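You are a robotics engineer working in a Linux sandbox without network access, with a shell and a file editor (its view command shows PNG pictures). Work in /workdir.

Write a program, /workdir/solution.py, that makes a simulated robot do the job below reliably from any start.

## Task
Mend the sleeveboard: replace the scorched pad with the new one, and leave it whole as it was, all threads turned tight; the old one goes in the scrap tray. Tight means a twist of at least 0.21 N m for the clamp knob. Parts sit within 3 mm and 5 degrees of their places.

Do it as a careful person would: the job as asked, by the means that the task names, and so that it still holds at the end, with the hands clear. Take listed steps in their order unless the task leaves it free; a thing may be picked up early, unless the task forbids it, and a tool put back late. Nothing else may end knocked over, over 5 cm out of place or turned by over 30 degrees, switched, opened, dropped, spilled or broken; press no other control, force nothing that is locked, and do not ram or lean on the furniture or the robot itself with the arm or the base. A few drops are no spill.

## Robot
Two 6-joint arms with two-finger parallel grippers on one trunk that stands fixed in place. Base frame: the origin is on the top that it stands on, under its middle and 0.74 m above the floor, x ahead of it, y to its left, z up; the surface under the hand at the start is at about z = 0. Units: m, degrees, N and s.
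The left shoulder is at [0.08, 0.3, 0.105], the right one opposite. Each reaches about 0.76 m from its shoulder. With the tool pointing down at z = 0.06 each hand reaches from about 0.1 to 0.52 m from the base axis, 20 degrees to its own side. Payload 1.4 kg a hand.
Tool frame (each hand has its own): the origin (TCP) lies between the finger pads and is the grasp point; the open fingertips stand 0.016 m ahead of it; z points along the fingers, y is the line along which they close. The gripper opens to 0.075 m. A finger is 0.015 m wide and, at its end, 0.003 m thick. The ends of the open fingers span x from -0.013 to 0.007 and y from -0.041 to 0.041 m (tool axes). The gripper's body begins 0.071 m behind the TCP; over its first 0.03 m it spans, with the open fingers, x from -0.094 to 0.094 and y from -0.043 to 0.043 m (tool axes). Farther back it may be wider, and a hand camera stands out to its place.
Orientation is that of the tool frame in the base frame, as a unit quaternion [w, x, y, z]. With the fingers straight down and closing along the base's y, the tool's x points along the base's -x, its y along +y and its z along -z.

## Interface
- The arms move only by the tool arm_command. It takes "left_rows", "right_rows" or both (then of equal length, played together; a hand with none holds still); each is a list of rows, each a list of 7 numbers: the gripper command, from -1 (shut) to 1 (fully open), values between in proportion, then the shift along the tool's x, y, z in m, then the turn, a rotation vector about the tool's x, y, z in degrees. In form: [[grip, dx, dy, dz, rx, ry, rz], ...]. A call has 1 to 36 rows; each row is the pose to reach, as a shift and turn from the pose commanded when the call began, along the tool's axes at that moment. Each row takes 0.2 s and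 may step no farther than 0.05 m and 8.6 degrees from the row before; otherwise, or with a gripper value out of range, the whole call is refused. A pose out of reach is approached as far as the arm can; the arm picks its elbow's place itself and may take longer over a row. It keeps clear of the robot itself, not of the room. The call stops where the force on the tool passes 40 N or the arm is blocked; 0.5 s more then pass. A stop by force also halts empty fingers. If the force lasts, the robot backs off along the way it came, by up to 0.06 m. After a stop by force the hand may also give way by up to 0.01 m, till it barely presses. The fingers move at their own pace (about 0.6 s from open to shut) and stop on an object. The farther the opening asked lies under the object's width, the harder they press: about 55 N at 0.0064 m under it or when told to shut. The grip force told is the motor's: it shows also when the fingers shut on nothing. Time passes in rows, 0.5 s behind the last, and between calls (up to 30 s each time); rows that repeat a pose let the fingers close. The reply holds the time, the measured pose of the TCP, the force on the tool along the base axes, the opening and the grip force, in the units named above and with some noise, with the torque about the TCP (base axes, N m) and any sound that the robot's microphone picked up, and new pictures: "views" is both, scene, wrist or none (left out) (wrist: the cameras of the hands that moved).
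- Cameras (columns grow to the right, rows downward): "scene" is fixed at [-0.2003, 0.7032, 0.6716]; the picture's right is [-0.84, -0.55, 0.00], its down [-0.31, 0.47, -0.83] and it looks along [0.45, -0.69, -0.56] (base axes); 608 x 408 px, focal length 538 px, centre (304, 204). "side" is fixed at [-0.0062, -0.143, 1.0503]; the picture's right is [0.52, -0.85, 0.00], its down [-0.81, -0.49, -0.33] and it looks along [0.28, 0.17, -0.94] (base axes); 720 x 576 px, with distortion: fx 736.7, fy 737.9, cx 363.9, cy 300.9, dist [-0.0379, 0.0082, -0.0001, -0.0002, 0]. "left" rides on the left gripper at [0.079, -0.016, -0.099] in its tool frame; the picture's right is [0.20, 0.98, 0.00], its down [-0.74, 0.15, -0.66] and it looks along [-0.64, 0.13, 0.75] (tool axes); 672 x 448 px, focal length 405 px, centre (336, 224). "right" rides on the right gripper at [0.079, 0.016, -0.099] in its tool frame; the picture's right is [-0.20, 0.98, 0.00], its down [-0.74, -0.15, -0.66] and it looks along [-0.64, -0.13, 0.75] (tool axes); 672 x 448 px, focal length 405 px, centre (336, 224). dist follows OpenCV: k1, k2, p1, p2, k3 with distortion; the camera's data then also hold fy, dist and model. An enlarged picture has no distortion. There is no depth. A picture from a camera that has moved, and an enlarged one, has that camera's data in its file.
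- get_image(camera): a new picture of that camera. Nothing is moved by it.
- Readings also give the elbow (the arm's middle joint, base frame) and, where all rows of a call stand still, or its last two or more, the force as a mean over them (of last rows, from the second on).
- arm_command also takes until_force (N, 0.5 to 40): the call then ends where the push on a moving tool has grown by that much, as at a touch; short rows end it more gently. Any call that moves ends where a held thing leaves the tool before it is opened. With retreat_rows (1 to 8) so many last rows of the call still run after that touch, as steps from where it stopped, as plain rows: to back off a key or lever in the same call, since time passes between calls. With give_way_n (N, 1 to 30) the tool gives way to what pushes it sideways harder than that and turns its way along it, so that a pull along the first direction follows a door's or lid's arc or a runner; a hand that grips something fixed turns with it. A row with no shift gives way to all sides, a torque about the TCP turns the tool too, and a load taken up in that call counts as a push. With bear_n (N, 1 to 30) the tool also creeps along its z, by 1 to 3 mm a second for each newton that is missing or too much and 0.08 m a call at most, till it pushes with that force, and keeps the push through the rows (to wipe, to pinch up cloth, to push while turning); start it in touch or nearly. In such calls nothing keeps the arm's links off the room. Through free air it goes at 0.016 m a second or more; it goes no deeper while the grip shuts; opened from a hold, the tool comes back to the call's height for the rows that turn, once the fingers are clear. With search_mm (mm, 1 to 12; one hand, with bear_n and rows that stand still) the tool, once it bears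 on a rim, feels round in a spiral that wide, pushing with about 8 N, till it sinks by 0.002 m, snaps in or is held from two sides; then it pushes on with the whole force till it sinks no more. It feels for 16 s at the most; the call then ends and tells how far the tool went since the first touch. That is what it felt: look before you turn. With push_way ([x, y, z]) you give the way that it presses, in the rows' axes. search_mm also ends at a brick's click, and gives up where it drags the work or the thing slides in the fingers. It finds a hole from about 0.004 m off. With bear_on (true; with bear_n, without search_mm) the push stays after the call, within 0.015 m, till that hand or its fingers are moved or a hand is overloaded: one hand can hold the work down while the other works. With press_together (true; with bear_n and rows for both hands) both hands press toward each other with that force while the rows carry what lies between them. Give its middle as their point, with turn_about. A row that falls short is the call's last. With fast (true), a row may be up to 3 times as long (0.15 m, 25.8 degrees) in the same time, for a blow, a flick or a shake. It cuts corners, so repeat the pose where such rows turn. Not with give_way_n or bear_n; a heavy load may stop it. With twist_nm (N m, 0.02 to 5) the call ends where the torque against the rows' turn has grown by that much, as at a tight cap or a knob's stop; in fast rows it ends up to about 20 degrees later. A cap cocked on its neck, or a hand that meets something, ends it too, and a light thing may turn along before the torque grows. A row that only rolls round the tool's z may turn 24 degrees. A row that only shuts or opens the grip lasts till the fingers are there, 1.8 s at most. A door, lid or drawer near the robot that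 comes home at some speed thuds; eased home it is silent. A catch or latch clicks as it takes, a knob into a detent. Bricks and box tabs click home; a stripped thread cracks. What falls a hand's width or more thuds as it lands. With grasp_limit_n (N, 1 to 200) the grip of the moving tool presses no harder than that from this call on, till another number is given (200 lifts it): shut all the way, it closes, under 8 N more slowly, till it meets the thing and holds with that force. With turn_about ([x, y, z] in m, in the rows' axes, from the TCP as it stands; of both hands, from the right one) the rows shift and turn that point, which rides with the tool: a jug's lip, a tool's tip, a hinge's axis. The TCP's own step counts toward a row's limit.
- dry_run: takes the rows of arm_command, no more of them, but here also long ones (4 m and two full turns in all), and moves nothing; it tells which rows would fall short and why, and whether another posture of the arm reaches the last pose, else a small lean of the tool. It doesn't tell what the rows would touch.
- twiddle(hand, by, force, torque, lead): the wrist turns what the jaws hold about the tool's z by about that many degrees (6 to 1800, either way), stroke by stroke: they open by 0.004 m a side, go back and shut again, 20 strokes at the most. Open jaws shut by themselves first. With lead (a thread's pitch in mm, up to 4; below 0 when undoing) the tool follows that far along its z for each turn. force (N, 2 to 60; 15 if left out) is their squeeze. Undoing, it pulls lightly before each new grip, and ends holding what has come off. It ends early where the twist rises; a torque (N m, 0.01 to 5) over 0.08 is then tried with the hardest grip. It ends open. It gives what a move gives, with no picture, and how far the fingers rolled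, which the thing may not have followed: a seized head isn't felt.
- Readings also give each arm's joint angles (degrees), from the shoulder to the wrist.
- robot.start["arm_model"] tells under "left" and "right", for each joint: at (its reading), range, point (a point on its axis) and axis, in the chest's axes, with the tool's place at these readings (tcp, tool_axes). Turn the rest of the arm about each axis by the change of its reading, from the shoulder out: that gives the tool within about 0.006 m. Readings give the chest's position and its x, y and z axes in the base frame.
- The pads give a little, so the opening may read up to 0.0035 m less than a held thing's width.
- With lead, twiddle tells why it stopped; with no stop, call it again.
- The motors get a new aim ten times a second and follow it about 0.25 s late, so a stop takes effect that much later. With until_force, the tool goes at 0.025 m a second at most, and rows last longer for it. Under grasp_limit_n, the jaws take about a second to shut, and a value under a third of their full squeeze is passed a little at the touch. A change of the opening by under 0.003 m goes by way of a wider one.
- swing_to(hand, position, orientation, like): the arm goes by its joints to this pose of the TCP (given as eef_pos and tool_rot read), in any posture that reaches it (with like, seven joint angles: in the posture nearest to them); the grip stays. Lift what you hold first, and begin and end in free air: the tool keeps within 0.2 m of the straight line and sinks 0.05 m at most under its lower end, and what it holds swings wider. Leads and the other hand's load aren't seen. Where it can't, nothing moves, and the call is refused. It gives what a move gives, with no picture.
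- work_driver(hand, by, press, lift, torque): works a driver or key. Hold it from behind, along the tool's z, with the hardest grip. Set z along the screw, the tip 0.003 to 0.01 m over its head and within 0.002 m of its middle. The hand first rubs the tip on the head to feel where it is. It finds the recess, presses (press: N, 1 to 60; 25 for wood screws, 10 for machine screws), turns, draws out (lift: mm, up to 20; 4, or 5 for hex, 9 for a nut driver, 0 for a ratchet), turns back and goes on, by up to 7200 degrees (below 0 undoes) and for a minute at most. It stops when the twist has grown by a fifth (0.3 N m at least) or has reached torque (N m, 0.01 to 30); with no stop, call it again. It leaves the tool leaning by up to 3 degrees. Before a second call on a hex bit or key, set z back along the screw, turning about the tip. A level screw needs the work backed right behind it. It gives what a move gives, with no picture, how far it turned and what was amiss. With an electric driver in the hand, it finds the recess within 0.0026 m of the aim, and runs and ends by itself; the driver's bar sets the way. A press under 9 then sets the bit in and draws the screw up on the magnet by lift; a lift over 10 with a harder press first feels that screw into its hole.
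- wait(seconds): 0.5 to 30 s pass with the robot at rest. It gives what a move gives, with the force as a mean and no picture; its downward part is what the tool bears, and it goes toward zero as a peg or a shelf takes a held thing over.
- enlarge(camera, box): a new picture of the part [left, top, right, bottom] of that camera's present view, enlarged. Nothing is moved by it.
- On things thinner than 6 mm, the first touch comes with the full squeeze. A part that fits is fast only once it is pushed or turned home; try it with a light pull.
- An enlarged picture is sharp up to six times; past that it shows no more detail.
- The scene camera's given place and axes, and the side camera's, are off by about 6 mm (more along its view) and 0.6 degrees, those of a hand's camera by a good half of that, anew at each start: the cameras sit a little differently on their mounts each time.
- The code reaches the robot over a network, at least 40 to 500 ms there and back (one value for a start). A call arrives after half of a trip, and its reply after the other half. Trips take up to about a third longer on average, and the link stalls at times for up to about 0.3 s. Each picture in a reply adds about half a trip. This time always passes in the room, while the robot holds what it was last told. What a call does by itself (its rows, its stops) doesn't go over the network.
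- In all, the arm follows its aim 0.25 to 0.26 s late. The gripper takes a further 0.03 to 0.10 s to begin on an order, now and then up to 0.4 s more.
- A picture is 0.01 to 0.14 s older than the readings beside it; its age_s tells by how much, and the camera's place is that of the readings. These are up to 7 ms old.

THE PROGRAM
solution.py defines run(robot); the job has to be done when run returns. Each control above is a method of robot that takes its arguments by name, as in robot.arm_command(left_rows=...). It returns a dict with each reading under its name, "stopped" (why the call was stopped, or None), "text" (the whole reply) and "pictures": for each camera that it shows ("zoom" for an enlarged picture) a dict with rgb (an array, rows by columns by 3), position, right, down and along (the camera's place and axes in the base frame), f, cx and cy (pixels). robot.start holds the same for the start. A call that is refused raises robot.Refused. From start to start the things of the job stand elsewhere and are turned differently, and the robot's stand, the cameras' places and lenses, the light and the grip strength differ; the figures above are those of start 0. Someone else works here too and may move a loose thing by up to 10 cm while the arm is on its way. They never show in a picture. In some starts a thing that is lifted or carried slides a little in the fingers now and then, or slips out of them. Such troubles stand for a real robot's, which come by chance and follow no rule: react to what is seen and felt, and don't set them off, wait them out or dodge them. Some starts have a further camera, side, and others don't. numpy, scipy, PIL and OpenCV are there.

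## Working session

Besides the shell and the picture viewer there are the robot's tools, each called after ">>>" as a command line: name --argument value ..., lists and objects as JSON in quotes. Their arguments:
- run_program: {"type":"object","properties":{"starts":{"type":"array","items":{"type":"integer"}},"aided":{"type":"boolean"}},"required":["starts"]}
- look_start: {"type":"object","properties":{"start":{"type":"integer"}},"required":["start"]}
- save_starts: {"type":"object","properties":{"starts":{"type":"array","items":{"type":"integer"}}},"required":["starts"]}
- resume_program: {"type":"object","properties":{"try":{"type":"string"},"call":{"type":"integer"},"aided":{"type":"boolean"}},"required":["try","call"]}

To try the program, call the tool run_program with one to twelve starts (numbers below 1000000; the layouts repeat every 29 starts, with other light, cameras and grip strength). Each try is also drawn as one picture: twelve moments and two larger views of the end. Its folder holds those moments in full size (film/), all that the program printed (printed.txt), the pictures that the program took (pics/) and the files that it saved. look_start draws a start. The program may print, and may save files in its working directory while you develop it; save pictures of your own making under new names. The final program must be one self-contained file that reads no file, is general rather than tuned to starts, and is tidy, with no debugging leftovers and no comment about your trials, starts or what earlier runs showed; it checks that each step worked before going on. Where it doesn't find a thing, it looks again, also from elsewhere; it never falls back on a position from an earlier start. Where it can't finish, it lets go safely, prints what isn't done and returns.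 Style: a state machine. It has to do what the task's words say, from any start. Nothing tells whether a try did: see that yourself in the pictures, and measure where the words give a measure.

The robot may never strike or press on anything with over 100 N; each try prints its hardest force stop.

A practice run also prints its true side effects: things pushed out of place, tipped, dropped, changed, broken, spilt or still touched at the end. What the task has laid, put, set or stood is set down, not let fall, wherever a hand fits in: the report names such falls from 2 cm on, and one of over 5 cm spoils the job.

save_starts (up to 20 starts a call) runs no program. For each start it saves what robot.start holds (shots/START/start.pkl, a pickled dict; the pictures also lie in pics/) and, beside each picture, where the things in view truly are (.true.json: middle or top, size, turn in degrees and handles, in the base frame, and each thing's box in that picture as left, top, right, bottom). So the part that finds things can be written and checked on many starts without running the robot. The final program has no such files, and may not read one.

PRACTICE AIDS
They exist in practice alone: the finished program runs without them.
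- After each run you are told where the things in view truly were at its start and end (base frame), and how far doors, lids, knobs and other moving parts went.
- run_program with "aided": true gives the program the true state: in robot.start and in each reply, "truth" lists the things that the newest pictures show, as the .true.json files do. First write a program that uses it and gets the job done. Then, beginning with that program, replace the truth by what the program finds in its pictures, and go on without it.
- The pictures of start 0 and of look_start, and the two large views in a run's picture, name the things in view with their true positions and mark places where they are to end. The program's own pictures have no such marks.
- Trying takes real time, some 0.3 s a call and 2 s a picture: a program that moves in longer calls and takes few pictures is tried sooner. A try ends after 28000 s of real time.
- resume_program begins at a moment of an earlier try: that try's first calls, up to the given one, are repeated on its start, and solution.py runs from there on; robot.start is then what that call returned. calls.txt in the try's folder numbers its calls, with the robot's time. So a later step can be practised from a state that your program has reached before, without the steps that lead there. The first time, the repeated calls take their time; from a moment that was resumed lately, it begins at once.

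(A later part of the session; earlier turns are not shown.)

```bash
cd /workdir; cat src/00_head.py src/40_world.py src/60_eyes.py
```

```text
"""Mend the sleeveboard: swap the scorched pad for the new one and clamp it down again.

Every part is found by fitting its outline to the camera pictures. The same fits calibrate the arms, whose motors
tell the place of the hand only roughly. A state machine (class Job) takes the board apart and builds it up again;
each state checks its result and names the state that follows.
"""
import itertools
from functools import cached_property, partial

import cv2
import numpy as np
from scipy.spatial import ConvexHull
from scipy.spatial.transform import Rotation



# ---------------------------------------------------------------- what is known

JOINT_OFFSET = np.diag((np.array([1.3, 1.3, 1.2, 1.6, 2.2, 4.0]) * DEG) ** 2)
JOINT_DRIFT = np.diag((np.array([0.12, 0.1, 0.1, 0.18, 0.2, 0.18]) * DEG) ** 2)
LOST = "lost"


class World:
    """A Kalman filter over the errors of the arms' feet and joints, and the poses of cameras and things.

    Each camera and thing has a parent that carries it: a hand, another thing, None for the table, or LOST.
    """

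    def __init__(self):
        self.x, self.P = np.zeros(0), np.zeros((0, 0))
        self.slots, self.parents, self.bases, self.arms = {}, {}, {}, {}
        self.renew("trunk", spread(6, np.array([0.5, 1.2, 2])))

    def renew(self, key, cov):
        if key not in self.slots:
            self.slots[key] = slice(len(self.x), len(self.x) + 6)
            self.x, self.P = np.pad(self.x, (0, 6)), np.pad(self.P, (0, 6))
        slot = self.slots[key]
        self.x[slot] = self.P[slot] = self.P[:, slot] = 0
        self.P[slot, slot] = cov

    def add_arm(self, arm):
        self.arms[arm.side] = arm
        self.renew((arm.side, "foot"), spread(3, 0.35))
        self.renew((arm.side, "offset"), JOINT_OFFSET)
        self.renew((arm.side, "drift"), JOINT_DRIFT)

    def put(self, name, parent, T, cov):
        self.parents[name], self.bases[name] = parent, T
        self.renew(name, cov)

    def forget(self, name):
        """The thing is no longer known to be anywhere; its place stays that where it was last."""
        self.put(name, LOST, self.place(name), spread(1, 1))

    def known(self, name):
        return name is None or name in self.arms or name in self.parents and self.known(self.parents[name])

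    def things(self):
        return [name for name in SHAPES if self.known(name)]

    def children(self, parent):
        return [name for name in SHAPES if self.parents.get(name, LOST) == parent]

    def joint_error(self, side, x):
        return x[..., self.slots[side, "offset"]] + x[..., self.slots[side, "drift"]]

    def stand(self, side, x):
        """Takes poses from where an arm's model has its foot to where that truly stands."""
        foot = pose(self.arms[side].chain.foot)
        return twist(x[..., self.slots["trunk"]]) @ foot @ twist(x[..., self.slots[side, "foot"]]) @ inv(foot)

    def drift(self, side, travel):
        """The part of the joint errors that depends on the posture fades as the arm moves on."""
        slot, kept = self.slots[side, "drift"], np.exp(-travel / (20 * DEG))
        self.x[slot] *= kept
        self.P[slot] *= kept
        self.P[:, slot] *= kept
        self.P[slot, slot] += (1 - kept ** 2) * JOINT_DRIFT

    def local(self, name, x=None):
        return self.bases[name] @ twist((self.x if x is None else x)[..., self.slots[name]])

    def place(self, name, x=None):
        x = self.x if x is None else x
        if name in (None, LOST):
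            return np.eye(4)
        if name in self.arms:
            arm = self.arms[name]
            return self.stand(name, x) @ arm.chain.tool(arm.q + arm.slack + self.joint_error(name, x))
        return self.place(self.parents[name], x) @ self.local(name, x)

    def between(self, a, b):
        """The pose of b in the frame of a, and how it changes with the filter's state."""
        xs = self.x + 1e-5 * np.eye(len(self.x) + 1, len(self.x), -1)
        T = inv(self.place(a, xs)) @ self.place(b, xs)
        return T[0], untwist(inv(T[0]) @ T[1:]).T / 1e-5

    def doubt(self, name):
        """The standard deviations of a pose in its parent's frame."""
        return np.sqrt(np.diag(self.P)[self.slots[name]])

    def doubt_between(self, a, b):
        """The standard deviation of the level place of b as seen from a."""
        H = self.between(a, b)[1][:2]
        return np.sqrt(np.trace(H @ self.P @ H.T))

    def observe(self, a, b, T, information, pull=0.0, noise=0.0):
        """Takes in that b stands at T in the frame of a; pull is the slope that the evidence still has there."""
        before = self.x
        for _ in range(3):
            guess, H = self.between(a, b)
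            gain = self.P @ H.T @ np.linalg.inv(np.eye(6) + information @ (H @ self.P @ H.T + noise))
            self.x = before + gain @ (information @ (untwist(inv(guess) @ T) + H @ (self.x - before)) + pull)
        self.P = self.P - gain @ information @ H @ self.P
        self.P = (self.P + self.P.T) / 2

    def attach(self, name, parent):
        self.bases[name], H = self.between(parent, name)
        change = np.eye(len(self.x))
        change[self.slots[name]] = H
        self.P = change @ self.P @ change.T
        self.x[self.slots[name]], self.parents[name] = 0, parent

    def loosen(self, name, cov):
        self.P[self.slots[name], self.slots[name]] += cov


# ---------------------------------------------------------------- looking

CELL = 0.005
GRID = np.stack(np.meshgrid(np.arange(-0.15, 0.75, CELL), np.arange(-0.8, 0.85, CELL)), -1)
BALL = unit(np.array([v for v in np.ndindex(3, 3, 3) if v != (1, 1, 1)]) - 1.0)[::2]
BALL = np.vstack([BALL, -BALL])
CAMERA_BOX = np.array([(x, y, z) for x in (0.02, 0.115) for y in (-0.04, 0.04) for z in (-0.135, -0.085)])
MAST_ENDS = np.array([(0.02, 0, 0), (-0.16, 0, 0.5)])
RESTING = spread(np.array([0, 0, 0.4]), np.array([0.1, 0.1, 0]))
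ROUGH = spread(np.array([7, 7, 0.4]), np.array([0.1, 0.1, 4]))
TUMBLED = spread(8, np.array([8, 8, 4]))
PUSHED = spread(np.array([6, 6, 0]), np.array([0, 0, 3]))
SLID = spread(np.array([5, 0.5, 4]), np.array([0.5, 5, 0.5]))
FARTHEST = (0.6, 0.5)
TABLE = (None, 0.0)
LENGTHWISE = np.array([-1, 1, -2, 2, -3, 3, -4, 4, -5, 5]) * 0.018
STRAINED = 25
PICTURE_NOISE = spread(0.15, 0.05)
PLATE_FACE = np.array([(x, y, 0.012) for x in (-0.045, -0.015, 0, 0.015, 0.045) for y in (-0.014, 0, 0.014)])


def arm_shape(arm, angles):
    """The whole arm, in the base frame."""
    tool, shape = arm.tool_at(angles), Shape()
    bones = [arm.chain.foot, *arm.bones(angles), carry(tool, (arm.chain.wrist[0], 0, -0.12))]
    for a, b in zip(bones, bones[1:]):
        shape.solid(np.vstack([a + 0.048 * BALL, b + 0.048 * BALL]), "metal")
    return shape.solid(carry(tool, CAMERA_BOX), "black").add(fingers_shape(arm.opening), tool)


def mast_shape():
    """The camera mast between the arms."""
    foot = np.vstack([np.c_[disc(0, 0.052), np.full(24, z)] for z in (0, 0.06)])
    return Shape().solid(foot, "metal").solid(np.vstack([end + 0.027 * BALL for end in MAST_ENDS]), "black")


def in_hand(T, cov):
    """A covariance about the finger pads, as that of a thing at T in the tool frame."""
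    A = adjoint(inv(T) @ flat(z=0.009))
    return A @ cov @ A.T


def cells(points):
    return ((points[..., :2] - GRID[0, 0]) / CELL).round().astype(int)


def grow(image, by):
    size = 2 * round(by) + 1
    return cv2.dilate(image, cv2.getStructuringElement(cv2.MORPH_ELLIPSE, (size, size)))


def paint_evidence(colour, paint):
    """From 0 to 1, how clearly colours that are compared with the table's show a paint."""
    if paint == "metal":
        steps = [cv2.Sobel(colour, -1, dx, 1 - dx, scale=0.25) * ANY_CONTRAST for dx in (1, 0)]
        return saturate(np.sqrt(sum(step ** 2 for step in steps).sum(2)), 0.35).astype(np.float32)
    way, seen = PAINTS[paint] / SCATTER, colour / SCATTER
    along = seen @ unit(way)
    alike = np.clip((along / (np.linalg.norm(seen, axis=2) + 1e-6) - 0.6) / 0.2, 0, 1)
    return (alike * np.clip((along / np.linalg.norm(way) - 0.3) / 0.3, 0, 1)).astype(np.float32)


def template(shape, cell):
    """A shape from above, as layers of height, paint, points and weights; a ring round each layer counts against it."""
    reach = np.abs(np.vstack(shape.corners)[:, :2]).max(0) + 0.03
    points = np.stack(np.meshgrid(*(np.arange(-r, r, cell) for r in reach)), -1)
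    layers, covered = {}, False
    for k in np.argsort([-corners[:, 2].max() for corners in shape.corners]):
        top, planes = shape.corners[k][:, 2].max(), shape.planes[k]
        inside = (points @ planes[:, :2].T + (top - 0.0005) * planes[:, 2] + planes[:, 3]).max(2) < 0
        layer = layers.setdefault(PAINT_NAMES[shape.paints[k]], [top, False, False])
        layer[1:] = layer[1] | inside & ~np.array(covered), layer[2] | inside
        covered = covered | inside
    if len(layers) > 1:
        layers.pop("metal", None)
    for paint, (top, shown, inside) in layers.items():
        near, far = (grow(inside.astype(np.uint8), by / cell) > 0 for by in (0.010, 0.024))
        pro = shape.edges[shape.edges[:, 2] > top - 0.001, :2] if paint == "metal" else points[shown]
        contra = points[far & ~near]
        if len(pro) > 30:
            weights = np.r_[np.full(len(pro), 1 / len(pro)), np.full(len(contra), -0.6 / len(contra))]
            yield top, paint, np.vstack([pro, contra]), weights * (2 if top > 0.05 and paint != "black" else 1)


class View:
    """A picture that has just been taken."""

    def __init__(self, world, camera, data):
        self.world, self.camera, self.picture = world, camera + " camera", Picture(data)
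        if self.camera not in world.parents:
            parent = camera if camera in world.arms else None
            mount = inv(world.place(parent)) @ self.picture.told
            world.put(self.camera, parent, mount, spread(np.array([2.2, 2.2, 5]), 0.3) * (1 if parent else 6))
        self.robot = [(arm_shape(arm, arm.angles), arm.tool, arm.side) for arm in world.arms.values()]
        self.robot.append((mast_shape(), np.eye(4), None))

    def scene(self, without=()):
        """The robot and the known things, as shapes with their poses in the camera's frame."""
        world, back = self.world, inv(self.world.place(self.camera))
        robot = [(shape, back @ world.place(side) @ inv(tool)) for shape, tool, side in self.robot]
        return robot + [(BODIES[name], back @ world.place(name)) for name in world.things() if name not in without]

    def uncovered(self, without=()):
        """The pixels that neither the robot nor a known thing covers."""
        mask = np.zeros(self.picture.size[::-1], np.uint8)
        for shape, T in self.scene(without):
            for corners in shape.corners:
                points = carry(T, corners)
                if points[:, 2].min() > 0.002:
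                    pixels = np.clip(self.picture.pixels(points), -5000, 5000).astype(np.int32)
                    cv2.fillConvexPoly(mask, cv2.convexHull(pixels), 1)
        if self.world.parents[self.camera]:
            mask[-len(mask) // 7:] = 1
        return 1 - grow(mask, 5).astype(np.float32)

    def from_above(self, image, grid, z):
        """An image of the picture's size laid onto a level grid; 0 where the picture does not reach."""
        points = carry(inv(self.world.place(self.camera)), np.dstack([grid, np.full(grid.shape[:2], z)]))
        pixels = self.picture.pixels(points)
        return (sample(image, pixels).T * (self.picture.shows(pixels) & (points[..., 2] > 0.03)).T).T

    @cached_property
    def colour(self):
        """The picture's colours compared with the table's; None if too little of the table shows."""
        colour, uncovered = cv2.GaussianBlur(self.picture.colour, (0, 0), 1.0), self.uncovered()
        near = GRID[(np.abs(GRID[:, 0, 1]) < 0.6)][:, np.abs(GRID[0, :, 0] - 0.24) < 0.22]
        seen = self.from_above(colour, near, 0)[self.from_above(uncovered, near, 0) > 0.99]
        if len(seen) < 200:
            return None
        table = np.median(seen, 0)
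        for _ in range(3):
            table = np.average(seen, 0, np.exp(-np.sum(((seen - table) / SCATTER) ** 2, 1)) + 1e-9)
        return (colour - table).astype(np.float32)

    def grey(self, points):
        """Whether most of these points in the camera's frame are as colourless as the table."""
        pixels = self.picture.pixels(points)
        pixels = pixels[None, self.picture.shows(pixels)]
        if self.colour is None or not pixels.size:
            return True
        return np.median(np.linalg.norm(sample(self.colour, pixels)[..., 1:], axis=2)) < 0.13


class Eyes:
    """Takes pictures, finds and follows the things in them, and notes where the table is bare."""

    def __init__(self, robot, world):
        self.robot, self.world = robot, world
        self.fixed = [camera for camera in robot.start["pictures"] if camera not in world.arms]
        self.bare, self.seen = np.zeros((2, *GRID.shape[:2]), np.float32)
        self.finger_fits = dict.fromkeys(world.arms, 0)
        views = {camera: View(world, camera, data) for camera, data in robot.start["pictures"].items()}
        self.at_first = {view.camera: view.colour * view.uncovered()[..., None]
                         for camera, view in views.items() if camera in self.fixed and view.colour is not None}
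        self.lenses = {camera: view.picture for camera, view in views.items()}
        for view in views.values():
            self.note_fingers(view)

    def view(self, camera):
        if camera in self.world.arms:
            self.world.arms[camera].pause()
        view = View(self.world, camera, self.robot.get_image(camera=camera)["pictures"][camera])
        self.note_fingers(view)
        return view

    def overviews(self):
        return [self.view(camera) for camera in self.fixed]

    def note_fingers(self, view):
        """The open fingers in a hand's picture tell how its camera sits."""
        side = self.world.parents[view.camera]
        if side and self.finger_fits[side] < 4 and self.world.arms[side].opening > OPEN - 0.001:
            guess, H = self.world.between(view.camera, side)
            noise = spread(0.3, 0.15)
            fit = fit_shape(view.picture, fingers_shape(OPEN), guess, H @ self.world.P @ H.T + noise)
            if fit.share > 0.7:
                self.world.observe(view.camera, side, fit.T, fit.information, fit.pull, noise)
                self.finger_fits[side] += 1

    def note_table(self, view):
        uncovered, colour = view.uncovered(), view.colour
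        if colour is not None:
            plain = (np.abs(colour - (-0.2, 0, 0)) < (0.6, 0.085, 0.095)).all(2) & (paint_evidence(colour, "metal") < 0.3)
            plain = 1 - grow((~plain & (uncovered > 0)).astype(np.uint8), 3).astype(np.float32)
            distance = np.linalg.norm(GRID - self.world.place(view.camera)[:2, 3], axis=2)
            weight = (view.from_above(uncovered, GRID, 0) > 0.99) * np.clip((0.55 - distance) / 0.3, 0, 1)
            self.bare += 0.4 * weight * (view.from_above(plain, GRID, 0) - self.bare)
            self.seen += 0.4 * weight * (1 - self.seen)

    def group(self, name):
        """A thing and the parts whose places on it are well known: their names and their joint shape."""
        names, shape = [name], Shape().add(SHAPES[name], np.eye(4))
        for child in self.world.children(name):
            shift, yaw = self.world.doubt(child)[:3].max(), self.world.doubt(child)[5]
            if child == "plate" or (shift < 0.3 * MM if child in KNOBS else shift < 0.45 * MM and yaw < 0.2 * DEG):
                names.append(child)
                shape.add(SHAPES[child], self.world.local(child))
        return names, shape

    def showing(self, view, name):
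        """How many edge points of a thing a view should show."""
        names, shape = self.group(name)
        return Edges(view.picture, shape, inv(self.world.place(view.camera)) @ self.world.place(name), view.scene(names)).n

    def track(self, view, name, least=0.55):
        """Follows a thing in a view: True if it is there, False if it is missing, None if the view can't tell.

        At least that share of its edges has to be found; fewer do for a knob that is known to be among dark things.
        """
        if self.showing(view, name) < 20:
            return None
        world = self.world
        names, shape = self.group(name)
        others, parent = view.scene(names), world.parents[name]
        guess, H = world.between(view.camera, name)
        cov = H @ world.P @ H.T + PICTURE_NOISE
        best = fit = fit_shape(view.picture, shape, guess, cov, others)
        loose = in_hand(world.local(name), SLID) if parent in world.arms else PUSHED
        for shift in (0, *LENGTHWISE) if parent != "frame" else ():
            if shift and (best.share > 0.86 or parent or name in SMALL):
                break
            moved = fit_shape(view.picture, shape, guess @ flat(shift), cov + loose, others)
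            enough = moved.share * moved.n > max(70, fit.share * fit.n + 3) if shift else moved.n > max(0.7 * fit.n, 55 * (name == "frame"))
            better = max(best.share, fit.share + max(0.04, 10 / (moved.n + 1))) if shift or fit.strain < STRAINED else fit.share - 0.02
            if enough and moved.share > max(0.6, better):
                best, way = moved, shift
        if best is not fit:
            world.loosen(name, loose + spread(X * way / MM, 0))
            fit = best
        if fit.n < 15:
            return None
        if fit.share < (0.33 if name in KNOBS and parent else least):
            return False
        world.observe(view.camera, name, fit.T, fit.information, fit.pull, PICTURE_NOISE)
        return True

    def candidates(self, views, name, support, z, around):
        """The places at height z over a support where the views' colours match a thing best; for a small part, where they are new."""
        shape, small = self.group(name)[1], name in SMALL
        cell, grid = CELL, GRID
        if small:
            cell, steps = 0.0025, np.arange(-0.3, 0.3, 0.0025)
            grid = np.stack(np.meshgrid(steps, steps), -1) + around[:2]
        layers = list(template(shape, cell))
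        maps = np.zeros((len(layers), *grid.shape[:2]), np.float32)
        for view in views:
            uncovered = view.uncovered(self.world.things() if support or not small else ())
            for k, (top, paint, _, _) in enumerate(layers if view.colour is not None else ()):
                evidence = cv2.GaussianBlur(paint_evidence(view.colour, paint), (0, 0), 1.0)
                evidence = grow(evidence, 4) if paint == "blue" else evidence
                if small and view.camera in self.at_first:
                    evidence = np.maximum(0, evidence - grow(paint_evidence(self.at_first[view.camera], paint), 1))
                maps[k] += view.from_above(evidence * uncovered, grid, z + top)
        yaws = np.arange(0, 1 if name in KNOBS else 180 if name in ("plate", "tray") else 360, 5) * DEG
        scores = np.zeros((len(yaws), *grid.shape[:2]), np.float32)
        for score, yaw in zip(scores, yaws):
            for image, (_, _, points, weights) in zip(maps, layers):
                at = (points @ rot(Z * yaw)[:2, :2].T / cell).round().astype(int)
                half = np.abs(at).max(0)
                kernel = np.zeros(2 * half[::-1] + 1, np.float32)
                np.add.at(kernel, tuple((at + half).T[::-1]), weights)
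                score += cv2.filter2D(image, -1, kernel, borderType=cv2.BORDER_CONSTANT)
        scores *= (grid[..., 0] > 0.02) & (grid[..., 0] < FARTHEST[small] - 0.015) & (np.abs(grid[..., 1]) < 0.68)
        if support:
            back = inv(self.world.place(support))
            scores *= (np.abs(grid @ back[:2, :2].T + back[:2, 3]) < (0.17, 0.05)).all(2)
        for _ in range(4):
            k, row, column = np.unravel_index(scores.argmax(), scores.shape)
            if scores.max() > 0.15:
                yield flat(*grid[row, column], z, yaws[k])
            near = np.linalg.norm(grid - grid[row, column], axis=2) < (0.015 if small else 0.16)
            scores[np.abs(wrap(yaws - yaws[k])) < 40 * DEG] *= ~near

    def nearest_first(self, views, name):
        return sorted(views, key=lambda view: np.linalg.norm((self.world.place(view.camera) - self.world.place(name))[:3, 3]))

    def proof(self, views, name):
        """How much the views together speak for a thing near the place that it is given.

        A view counts little where the thing is small in it or is seen edge on.
        """
        world, (names, shape), proof = self.world, self.group(name), 0
        before = world.x, world.P
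        for view in self.nearest_first(views, name):
            guess, H = world.between(view.camera, name)
            fit = fit_shape(view.picture, shape, guess, H @ world.P @ H.T + PICTURE_NOISE, view.scene(names))
            area = cv2.contourArea(cv2.convexHull(view.picture.pixels(carry(fit.T, shape.edges[:, :3])).astype(np.float32)))
            facing = np.clip(-unit(fit.T[:3, 3]) @ fit.T[:3, 2] / 0.3, 0, 1) ** 2
            weight = fit.n / len(SHAPES[name].edges) * saturate(area ** 0.5, 30) * facing
            if fit.share > 0.55 and (name != "plate" or view.grey(carry(fit.T, PLATE_FACE))):
                proof += (fit.share - 0.55) * weight
                world.observe(view.camera, name, fit.T, fit.information, fit.pull, PICTURE_NOISE)
            else:
                proof -= 0.3 * abs(fit.share - 0.55) * weight
        T = world.place(name)
        world.x, world.P = before
        possible = carry(T, shape.edges[:, :3])[:, 2].min() > -0.006 and T[0, 3] < FARTHEST[name in SMALL]
        return possible * proof / (1 + np.sum(T[:2, 2] ** 2) / 0.3 ** 2)

    def find(self, views, name, levels=(TABLE,), hints=(), refuted=(), tumbled=False):
        """Searches the views for a thing at levels (support, height), and tries hints (pose, covariance); tells if it was found.

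        A thing that has tumbled may lie askew, but has to fit clearly better that way than level.
        """
        world, best = self.world, (0.008 if name in SMALL else 0.03, None)
        world.forget(name)
        last = world.place(name)
        guesses = [(T, cov) for level in levels for T in self.candidates(views, name, *level, last[:3, 3])
                   for cov in (ROUGH, TUMBLED)[:1 + tumbled]]
        for T, cov in [*hints, *guesses]:
            if name in ("plate", "tray") and abs(wrap(yaw_of(T) - yaw_of(last))) > np.pi / 2:
                T = T @ flat(yaw=np.pi)
            world.put(name, None, T, cov)
            doubt = 1 + (name in SMALL) * np.sum((T - last)[:2, 3] ** 2) / 0.2 ** 2
            doubt *= 3 ** sum(np.linalg.norm((T - wrong)[:3, 3]) < 0.03 for wrong in refuted) * (1.3 if cov is TUMBLED else 1)
            best = max(best, (self.proof(views, name) / doubt, (T, cov)), key=lambda pair: pair[0])
        if best[1]:
            world.put(name, None, *best[1])
            if any([self.track(view, name) for view in self.nearest_first(views, name)]):
                return True
        world.put(name, LOST, last, ROUGH)
        return False
```

```bash
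cd /workdir; cat src/88_job.py
```

```text
# ---------------------------------------------------------------- the job

MISHAPS = 30
SNAG, VAIN_SEARCH = 2, 5


class Job:
    """The state machine. Each state does one step, checks it and gives the next state."""

    def __init__(self, robot):
        self.robot, self.hands = robot, Hands(robot)
        self.world, self.plan = self.hands.world, self.hands.plan
        self.mishaps, self.tight, self.reseated, self.kept_hold = 0, set(), set(), False
        self.surveys = [self.find_board, self.calibrate]
        for name, (x, y) in {"frame": (0.2, 0), "tray": (0.4, 0), "new pad": (0.3, 0.3)}.items():
            self.world.put(name, LOST, flat(x, y), spread(1, 1))
        for name in ("old pad", *SMALL):
            self.world.put(name, "frame", SEATS[name], spread(0.25, 0.15))

    def run(self):
        state = self.rise
        while state:
            state = self.step(state)

    def step(self, state):
        try:
            return state()
        except (Trouble, self.robot.Refused) as trouble:
            print(f"Trouble: {trouble}.")
            self.mishaps += SNAG if isinstance(trouble, Snag) else 1
            return self.recover if self.mishaps < MISHAPS else self.give_up

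    def rise(self):
        for arm in self.hands.arms:
            self.hands.rise(arm, 0.05)
            arm.reach(lookout(arm, 0), 0.01, step=0.025)
            self.hands.rest(arm)
        return self.choose

    def choose(self):
        """The next state: first what is not known, then the next step; a hand lays aside what that step has no use for."""
        if self.surveys:
            return self.surveys[0]
        for name in ("frame", "tray", *PADS, *SMALL):
            if not self.world.known(name):
                return partial(self.search, name)
        state, name = self.next_step()
        for arm in self.hands.arms:
            if arm.held not in (None, name):
                return partial(self.put_aside, arm)
        drag = name and self.world.parents[name] is None and self.plan.drag(name, self.hands.balks[name])
        if drag:
            return partial(self.draw_clear, name, *drag)
        return partial(state, name) if name else state

    def next_step(self):
        """The step that is due, from where the parts are, and the part that it concerns."""
        on_board = self.world.children("frame")
        self.tight &= set(on_board)
        if "old pad" in on_board or not {"new pad", "plate"} <= set(on_board):
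            for knob in KNOBS:
                if knob in on_board:
                    return self.undo_knob, knob
            if "plate" in on_board:
                return self.remove_part, "plate"
        if self.world.parents["old pad"] != "tray":
            return self.scrap_part, "old pad"
        for name in ("new pad", *SMALL):
            if name not in on_board:
                return self.fit_knob if name in KNOBS else self.fit_part, name
        for knob in KNOBS:
            if knob not in self.tight:
                return self.tighten_knob, knob
        return self.inspect, None

    def find_board(self):
        eyes = self.hands.eyes
        for arm in self.hands.lookouts("frame"):
            if eyes.find([*eyes.overviews(), eyes.view(arm.side)], "frame"):
                self.surveys = [self.calibrate]
                return self.choose
        raise Trouble("the sleeveboard is nowhere to be seen")

    def calibrate(self):
        """Each hand looks at the board from several postures, which shows its joints' errors, and at the table."""
        hands = self.hands
        if not self.world.known("frame"):
            return self.find_board
        for arm in hands.nearest_arms("frame"):
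            out = self.world.place("frame")[:2, 3] - arm.chain.foot[:2]
            hands.go(arm, lookout(arm, arm.outward * np.arctan2(out[1], out[0]) / DEG), 0.01)
            hands.sight(arm, "frame")
            for roll in (0, -70, 70):
                tool = self.plan.vantage(arm, "frame", roll * DEG)
                if tool is not None:
                    hands.go(arm, tool, 0.008)
                    hands.sight(arm, "frame")
            for outward, roll in ((-35, 0), (0, 0), (10, -95 * arm.outward), (REST, 0)):
                hands.go(arm, lookout(arm, outward, roll), 0.01)
                hands.look(arm, "frame")
        self.surveys = []
        return self.choose

    def search(self, name):
        if not self.hands.search(name):
            self.mishaps += VAIN_SEARCH
            raise Trouble(f"the {name} is nowhere to be seen")
        return self.choose

    def draw_clear(self, name, arm, press, shift):
        self.hands.drag(arm, name, press, shift)
        raise Trouble(f"the {name} had to be drawn clear")

    def winder(self, knob):
        """A winder with the arm and the grasp that turn this knob best."""
        grasps, against = grasps_of(knob)
        seat = self.world.place("frame") @ SEATS[knob]
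        costs = np.array([self.plan.strokes(arm, knob, seat, grasps)[0] + against for arm in self.hands.arms])
        a, k = np.unravel_index(costs.argmin(), costs.shape)
        return Winder(self.hands, self.hands.arms[a], knob, grasps[k])

    def put_aside(self, arm):
        spot = self.hands.destination(arm, self.plan.onto_table(arm.held))
        if spot is None:
            raise Trouble(f"there is no place to put the {arm.held} down")
        self.hands.lay(arm, spot)
        return self.choose

    def fetch(self, name, goal):
        """Takes a thing in a hand that can bring it to its goal; gives that arm and the pose that the thing is to get.

        Where need be, one hand puts it down for the other. A thing that is still held after a trouble is kept for one
        more try, and taken anew for the next.
        """
        hands = self.hands
        arm = next((arm for arm in hands.arms if arm.held == name), None)
        keep = self.kept_hold = arm is not None and not self.kept_hold
        for _ in range(5):
            if arm is None:
                arm, grasp, between = self.plan.transfer(name, goal)
                hands.take(arm, name, grasp)
                keep, self.kept_hold = True, False
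                if between is not None:
                    hands.lay(arm, between)
            if arm.held and keep and hands.destination(arm, goal) is not None:
                return arm, hands.destination(arm, goal)
            if arm.held:
                self.put_aside(arm)
            arm = None
        raise Trouble(f"the {name} does not get within reach of its place")

    def undo_knob(self, knob):
        self.winder(knob).undo()
        return self.choose

    def remove_part(self, name):
        self.fetch(name, self.plan.onto_table(name))
        return self.choose

    def scrap_part(self, name):
        tray = self.world.place("tray")
        arm, place = self.fetch(name, self.plan.onto(name, tray @ IN_TRAY))
        self.hands.lay(arm, inv(tray) @ place, "tray")
        if self.world.parents[name] != "tray":
            raise Trouble(f"the {name} does not lie in the tray")
        return self.choose

    def fit_part(self, name):
        arm, _ = self.fetch(name, self.plan.onto(name, (self.world.place("frame") @ SEATS[name])[None]))
        self.hands.slip_on(arm)
        if self.hands.askew(name) and name not in self.reseated:
            self.reseated.add(name)
            self.world.attach(name, None)
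            raise Trouble(f"the {name} sits askew")
        return self.choose

    def fit_knob(self, knob):
        arm, _ = self.fetch(knob, self.plan.onto_stud(knob, self.world.place("frame") @ SEATS[knob]))
        Winder(self.hands, arm, knob, inv(self.world.local(knob))).start_thread()
        return self.choose

    def tighten_knob(self, knob):
        winder = self.winder(knob)
        winder.tighten()
        if winder.rise > NEAR_SEAT:
            raise Trouble(f"the {knob} binds above its seat")
        self.tight.add(knob)
        return self.choose

    def inspect(self):
        """A last look at the board with its parts, and at the old pad in the tray."""
        for name in ("frame", "tray", "old pad"):
            self.hands.sight(self.hands.visit(name) or self.hands.nearest_arms(name)[0], name)
        if not self.hands.in_tray("old pad"):
            self.world.attach("old pad", None)
            raise Trouble("the old pad does not lie in the tray")
        return self.retire

    def retire(self):
        for arm in self.hands.arms:
            self.hands.rest(arm)
        print("The sleeveboard is mended.")
        return None

    def recover(self):
        """Notes what the hands still hold, and gets them clear of the work. A knob that is on its stud is left there."""
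        hands = self.hands
        for arm in hands.arms:
            arm.pause()
            arm.ease()
            if arm.held and not hands.holds(arm, arm.held):
                hands.dropped.add(arm.held)
                self.world.forget(arm.held)
            elif arm.held in KNOBS and hands.seated(arm.held):
                self.world.attach(arm.held, "frame")
            if not arm.held and arm.grip < -0.99:
                arm.jaws(arm.opening + 0.016 if arm.opening > 0.02 else OPEN)
            if arm.tool[2, 3] < 0.16:
                hands.withdraw(arm, min(0.05, 0.165 - arm.tool[2, 3]))
        return self.choose

    def free_hand(self, arm):
        if arm.held:
            self.put_aside(arm)

    def give_up(self):
        """Lays down what the hands hold, takes them away and tells what is not done."""
        steps = [self.recover]
        for arm in self.hands.arms:
            steps += [partial(self.free_hand, arm), self.recover] * 3 + [partial(self.hands.rest, arm)]
        for step in steps:
            try:
                step()
            except (Trouble, self.robot.Refused) as trouble:
                print(f"Trouble: {trouble}.")
        places = {"old pad": "tray", **dict.fromkeys(("new pad", *SMALL), "frame")}
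        undone = [f"the {name} is not in its place" for name, place in places.items() if self.world.parents[name] != place]
        undone += [f"the {knob} is not tightened" for knob in KNOBS if knob not in self.tight]
        print("Not done: " + "; ".join(undone or ["the last check"]) + ".")
        return None


def run(robot):
    Job(robot).run()
```

```bash
cd /workdir; cat src/80_hands.py
```

```text
# ---------------------------------------------------------------- handling things

SEATS = {"plate": flat(0.1, 0, PAD_TOP), **dict.fromkeys(PADS, flat(0.1, 0, WOOD_TOP)),
         **{knob: flat(x, 0, PLATE_TOP) for knob, x in zip(KNOBS, STUDS)}}
SEATED = spread(np.array([0.5, 0.5, 0.2]), np.array([0.1, 0.1, 0.7]))
GRIPPED = spread(np.array([1.0, 0.25, 0.8]), np.array([0.4, 1.5, 0.4]))
LAID = RESTING + spread(np.array([1.5, 1.5, 0]), np.array([0, 0, 1]))
PUSH = 0.004
IN_TRAY = flat(z=TRAY_FLOOR, yaw=np.array([0, np.pi])) @ flat(0.0975)
PECKS = np.array([(0, 0), (0, 0), (0, 2), (0, -2), (2, 0), (-2, 0), (2, 2), (-2, -2), (2, -2), (-2, 2)]) * MM


class Hands:
    """What the two arms can do: go, look, search, take, lay down and slip over the studs."""

    def __init__(self, robot):
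        self.world = World()
        self.arms = [Arm(robot, self.world, side) for side in ("left", "right")]
        self.eyes = Eyes(robot, self.world)
        self.plan = Planner(self.world, self.eyes)
        self.dropped, self.balks = set(), dict.fromkeys(SEATS, 0)

    def travel(self, arm, T, within=0.004):
        if arm.off(T) > 0.015 and not arm.play(self.plan.route(arm, arm.joints(T))) and arm.stopped != "out of reach":
            raise Snag(arm, T, arm.stopped)
        arm.reach(T, within)

    def rest(self, arm):
        """Takes a hand out of the way; a pad in it is swung to the outside."""
        tools = [lookout(arm, REST, roll) for roll in ((-95, 95) if arm.held in PADS else (0,))]
        if arm.held in PADS:
            tools.sort(key=lambda tool: -arm.outward * carry(tool @ self.world.local(arm.held), -X)[1])
        if arm.off(tools[0]) > 0.04:
            self.travel(arm, tools[0])

    def go(self, arm, T, within=0.004):
        """Goes to a pose, with the other arm out of the way."""
        for other in self.arms:
            if other is not arm:
                self.rest(other)
        self.travel(arm, T, within)

    def rise(self, arm, lift):
        arm.reach(above(arm, arm.tool, lift), 0.003, step=0.008)

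    def look(self, arm, *names):
        """Follows things with a hand's camera, the best seen first; tells of each whether it is there, or None."""
        view = self.eyes.view(arm.side)
        names = sorted(filter(self.world.known, names), key=lambda name: -self.eyes.showing(view, name))
        there = {name: self.eyes.track(view, name) for name in names}
        self.eyes.note_table(view)
        return there

    def sight(self, arm, name, *others):
        """Makes sure of a thing with a hand's camera, which the others help to place, and if need be with the fixed ones."""
        there = [self.look(arm, *others, name).get(name)]
        vague = there[0] is None or name == "tray" or name == "frame" and self.world.doubt_between(arm.side, name) > 0.002
        if vague and self.world.known(name):
            there += [self.eyes.track(view, name) for view in self.eyes.overviews()]
        if there[0] is False or False in there and True not in there:
            self.world.forget(name)
        if not self.world.known(name) or True not in there:
            raise Trouble(f"the {name} is not seen where it was")

    def nearest_arms(self, name):
        place = self.world.place(name)[:3, 3]
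        return sorted(self.arms, key=lambda arm: np.linalg.norm(place - arm.chain.foot) + bool(arm.held))

    def visit(self, name):
        """Takes a hand's camera to where it sees a thing well; gives that arm, or None."""
        for arm in self.nearest_arms(name):
            tool = self.plan.vantage(arm, name)
            if tool is not None:
                self.go(arm, tool, 0.008)
                return arm
        return None

    def lookouts(self, name):
        """Brings the hands' cameras to one lookout after the other, the nearest to a thing's last place first."""
        last = self.world.place(name)[:2, 3]
        stops = [(arm, lookout(arm, outward, roll)) for arm in self.arms if not arm.held
                 for outward, roll in ((-70, 0), (-35, 0), (0, 0), (35, 0), (70, 0), (-20, 95), (-20, -95), (20, 95), (20, -95))]
        for arm, tool in sorted(stops, key=lambda stop: np.linalg.norm(carry(stop[1], (-0.14, 0, 0.17))[:2] - last)):
            if snagged(arm, tool) < 2:
                self.go(arm, tool, 0.01)
                yield arm

    def find(self, views, name, refuted):
        """Looks for a thing in these views: on the table, and a part also on its seat, in the tray and on the board."""
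        world, levels, hints, tumbled = self.world, [TABLE], [], name in self.dropped
        if world.known(name):
            hints += [(world.place(name), cov) for cov in (ROUGH, TUMBLED)[:1 + tumbled]]
        if name in SEATS and world.place(name)[2, 3] > 0.002:
            hints.append((world.place("frame") @ SEATS[name], SEATED + spread(Z * 4 * (name in KNOBS), 0)))
            levels.append(("tray", TRAY_FLOOR))
        if name in SMALL:
            tops = {"frame": WOOD_TOP, "plate": PLATE_TOP, **dict.fromkeys(PADS, PAD_TOP)}
            levels += [("frame", z) for z in (BASE_TOP, *{tops[part] for part in ("frame", *world.children("frame")) if part in tops})]
            levels += [("tray", TRAY_FLOOR + PAD_TOP - WOOD_TOP)] * len(world.children("tray"))
        levels = [level for level in levels if level[1] < world.place(name)[2, 3] + 0.01]
        return self.eyes.find(views, name, levels, hints, refuted, tumbled)

    def confirm(self, name, refuted):
        """Tells whether a find holds up in two looks from near by. The plate, with no colour of its own, has to fit well."""
        arm = self.visit(name)
        if arm is None or not self.find([self.eyes.view(arm.side), *self.eyes.overviews()], name, refuted):
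            return False
        arm = self.visit(name)
        return arm is not None and self.eyes.track(self.eyes.view(arm.side), name, 0.72 if name == "plate" else 0.55)

    def search(self, name):
        """Looks for a thing with all cameras, from more and more places; tells whether it was found."""
        last, refuted = self.world.place(name), []
        for arm in itertools.chain([None], self.lookouts(name)):
            if self.find(self.eyes.overviews() + ([self.eyes.view(arm.side)] if arm else []), name, refuted):
                found, sure = self.world.place(name), False
                try:
                    sure = self.confirm(name, refuted)
                finally:
                    if not sure:
                        self.world.put(name, LOST, last, ROUGH)
                if sure:
                    self.note_support(name)
                    return True
                refuted.append(found)
        return False

    def seated(self, name):
        """Whether a part sits over its studs; a knob may stand at any height on its thread."""
        miss = untwist(inv(self.world.place("frame") @ SEATS[name]) @ self.world.place(name))
        if name in KNOBS:
            return np.hypot(*miss[:2]) < 0.003 and -0.002 < miss[2] < 0.009
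        return np.linalg.norm(miss[:3]) < 0.003 and np.linalg.norm(miss[3:]) < 5 * DEG

    def askew(self, name):
        """Whether the middle of a part on the board lies near the edge of its play."""
        middle = outline_of(name).mean(0)
        return np.linalg.norm(carry(self.world.local(name), middle) - carry(SEATS[name], middle)) > 0.002

    def in_tray(self, name):
        if not self.world.known("tray"):
            return False
        points = carry(inv(self.world.place("tray")) @ self.world.place(name), outline_of(name))
        return bool((np.abs(points) < (0.180, 0.054, TRAY_FLOOR + 0.006)).all())

    def note_support(self, name):
        """A part that is seen on its seat, or the old pad in the tray, rides on that from now on."""
        if name in SEATS and self.seated(name):
            self.world.attach(name, "frame")
        elif name == "old pad" and self.in_tray(name):
            self.world.attach(name, "tray")

    def holds(self, arm, name):
        return -0.0045 < arm.opening - WIDTH[name] < 0.002

    def hover(self, arm, name, grasp):
        """Brings the open fingers over a thing and looks until they stand right above the grasp."""
        over = lambda: above(arm, self.world.place(name) @ grasp, LIFT[name])
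        arm.jaws(WIDTH[name] + (0.016 if name in KNOBS else 0.019))
        for _ in range(3):
            self.go(arm, over(), 0.001)
            self.sight(arm, name, "frame")
            if arm.off(over()) < 0.004:
                return
        raise Trouble(f"the {name} does not keep its place")

    def descend(self, arm, name, grasp):
        tool = self.world.place(name) @ grasp
        arm.straight(above(arm, tool, 0.6 * LIFT[name]), 0.006)
        if self.lower(arm, tool) > 0.0025:
            raise Snag(arm, tool, f"is held up beside the {name}")
        arm.reach(tool, 0.001)

    def lower(self, arm, T):
        """Goes down to a pose, or till something holds the hand up; gives the height that is left."""
        aim = left = arm.tool[2, 3] - T[2, 3]
        while left > 0.001 and left - aim < 3 * PUSH:
            step, before = min(PUSH, left), left
            aim -= step
            done = arm.straight(shifted(T, aim * Z), 0.002, free=False)
            left = arm.tool[2, 3] - T[2, 3]
            bears = left - aim > (0.8 if arm.force[2] > 2.5 else 1.7) * PUSH
            if not done or bears and before - left < 0.3 * step:
                break
        return left

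    def take_over(self, arm, name):
        """From now on the thing rides in this hand."""
        T = inv(squared(name, inv(self.world.place(name)) @ arm.tool))
        self.world.put(name, arm.side, T, in_hand(T, GRIPPED))

    def check_hold(self, arm, *others):
        """Makes sure that the hand still has its thing, and tells whether the camera shows how that lies in it."""
        name = arm.held
        for _ in range(2):
            seen = self.look(arm, *others, name)[name]
            if not self.holds(arm, name):
                raise Trouble(f"the {name} has left the fingers")
            if seen is not False:
                return True
            self.world.loosen(name, in_hand(self.world.local(name), 4 * SLID))
        return False

    def aim(self, arm):
        """Looks at the held part and the board together."""
        if not self.check_hold(arm):
            raise Trouble(f"the {arm.held} does not lie right in the fingers")
        self.sight(arm, "frame")

    def take(self, arm, name, grasp):
        self.hover(arm, name, grasp)
        self.balks[name] += 1
        self.descend(arm, name, grasp)
        arm.jaws(0)
        if not self.holds(arm, name):
            raise Trouble(f"the fingers did not close on the {name}")
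        self.balks[name] = 0
        if self.world.place(name)[2, 3] < 0.002:
            self.plan.note_vacated(name)
        self.take_over(arm, name)
        self.withdraw(arm, LIFT[name])
        self.check_hold(arm)

    def drag(self, arm, name, press, shift):
        """Bears on a thing with the shut fingertips and draws it along the table. It has to be sought anew then."""
        T = self.world.place(name)
        end = flat(*(T[:3, 3] + shift)[:2], 0, yaw_of(T))
        arm.jaws(0)
        self.go(arm, above(arm, T @ press, LIFT[name]), 0.002)
        self.lower(arm, shifted(T @ press, -0.015 * Z))
        fall = min(0.0, (end @ press)[2, 3] - arm.tool[2, 3])
        way = np.linspace(0 * X, shift + 3 * PUSH * unit(shift) + fall * Z, int(np.linalg.norm(shift) / 0.003))
        arm.play(arm.joints(shifted(arm.tool, way - 2.5 * PUSH * Z)), free=False)
        arm.ease()
        self.world.put(name, LOST, end, ROUGH)
        self.balks[name] = 0
        self.withdraw(arm, LIFT[name])
        arm.jaws(OPEN)

    def destination(self, arm, goal):
        """The pose that a goal wants for the held thing; None if the hand, as it holds it, can't bring it there."""
        cost, poses = goal(arm, inv(self.world.local(arm.held))[None])
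        return poses[0] if np.isfinite(cost[0]) else None

    def let_go(self, arm, parent, T, cov):
        """Opens the hand, which has just set its thing down at T in the parent's frame, and sees it lie there."""
        name = arm.held
        self.dropped.discard(name)
        arm.ease()
        arm.jaws(WIDTH[name] + 0.016)
        self.world.put(name, parent, T, cov)
        self.rise(arm, LIFT[name])
        self.sight(arm, name, "frame")

    def set_down(self, arm, tool):
        """Lowers the held thing till it bears on something; gives how far above this tool pose that is."""
        return self.lower(arm, shifted(tool, -1.5 * PUSH * Z)) - 1.5 * PUSH

    def lay(self, arm, T, on=None):
        """Lays the held thing down at T in the frame of the tray, or on the table."""
        world, name = self.world, arm.held
        tool = lambda: world.place(on) @ T @ inv(world.local(name))
        self.go(arm, above(arm, tool(), LIFT[name]), 0.002)
        self.check_hold(arm)
        if on:
            self.sight(arm, on)
        arm.reach(above(arm, tool(), LIFT[name]), 0.002)
        arm.straight(shifted(tool(), 0.022 * Z), 0.005)
        if self.set_down(arm, tool()) > 0.005:
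            raise Snag(arm, tool(), f"meets something under the {name}")
        now = world.place(name)
        self.let_go(arm, None, flat(*now[:2, 3], T[2, 3], yaw_of(now)), LAID)
        self.note_support(name)

    def slip_on(self, arm):
        """Lowers the held pad or plate over the studs. It aims from beside them, where the part does not hide the board."""
        world, name = self.world, arm.held
        over = STUD_TOP - SEATS[name][2, 3]
        tool = lambda x, y, z: world.place("frame") @ flat(x, y, z) @ SEATS[name] @ inv(world.local(name))
        for peck in PECKS:
            beside = self.plan.vantage(arm, "frame", tools=tool(0, np.linspace(-0.06, 0.06, 13), over + 0.016))
            self.go(arm, tool(0, 0, over + 0.016) if beside is None else beside, 0.002)
            self.aim(arm)
            arm.reach(tool(*peck, over + 0.012), 0.001, step=0.006)
            self.check_hold(arm, "frame")
            arm.reach(tool(*peck, over + 0.004), 0.0005, step=0.002)
            if self.lower(arm, tool(*peck, over - 0.006)) < 0.003 and self.set_down(arm, tool(0, 0, 0)) < 0.003:
                return self.let_go(arm, "frame", SEATS[name], SEATED)
            self.withdraw(arm, tool(0, 0, over + 0.012)[2, 3] - arm.tool[2, 3])
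        raise Trouble(f"the {name} does not go over the studs")

    def withdraw(self, arm, lift):
        if not arm.straight(above(arm, arm.tool, lift), 0.004, free=False) and arm.stopped != "out of reach":
            raise Snag(arm, arm.tool, f"could not be lifted: {arm.stopped}")
```

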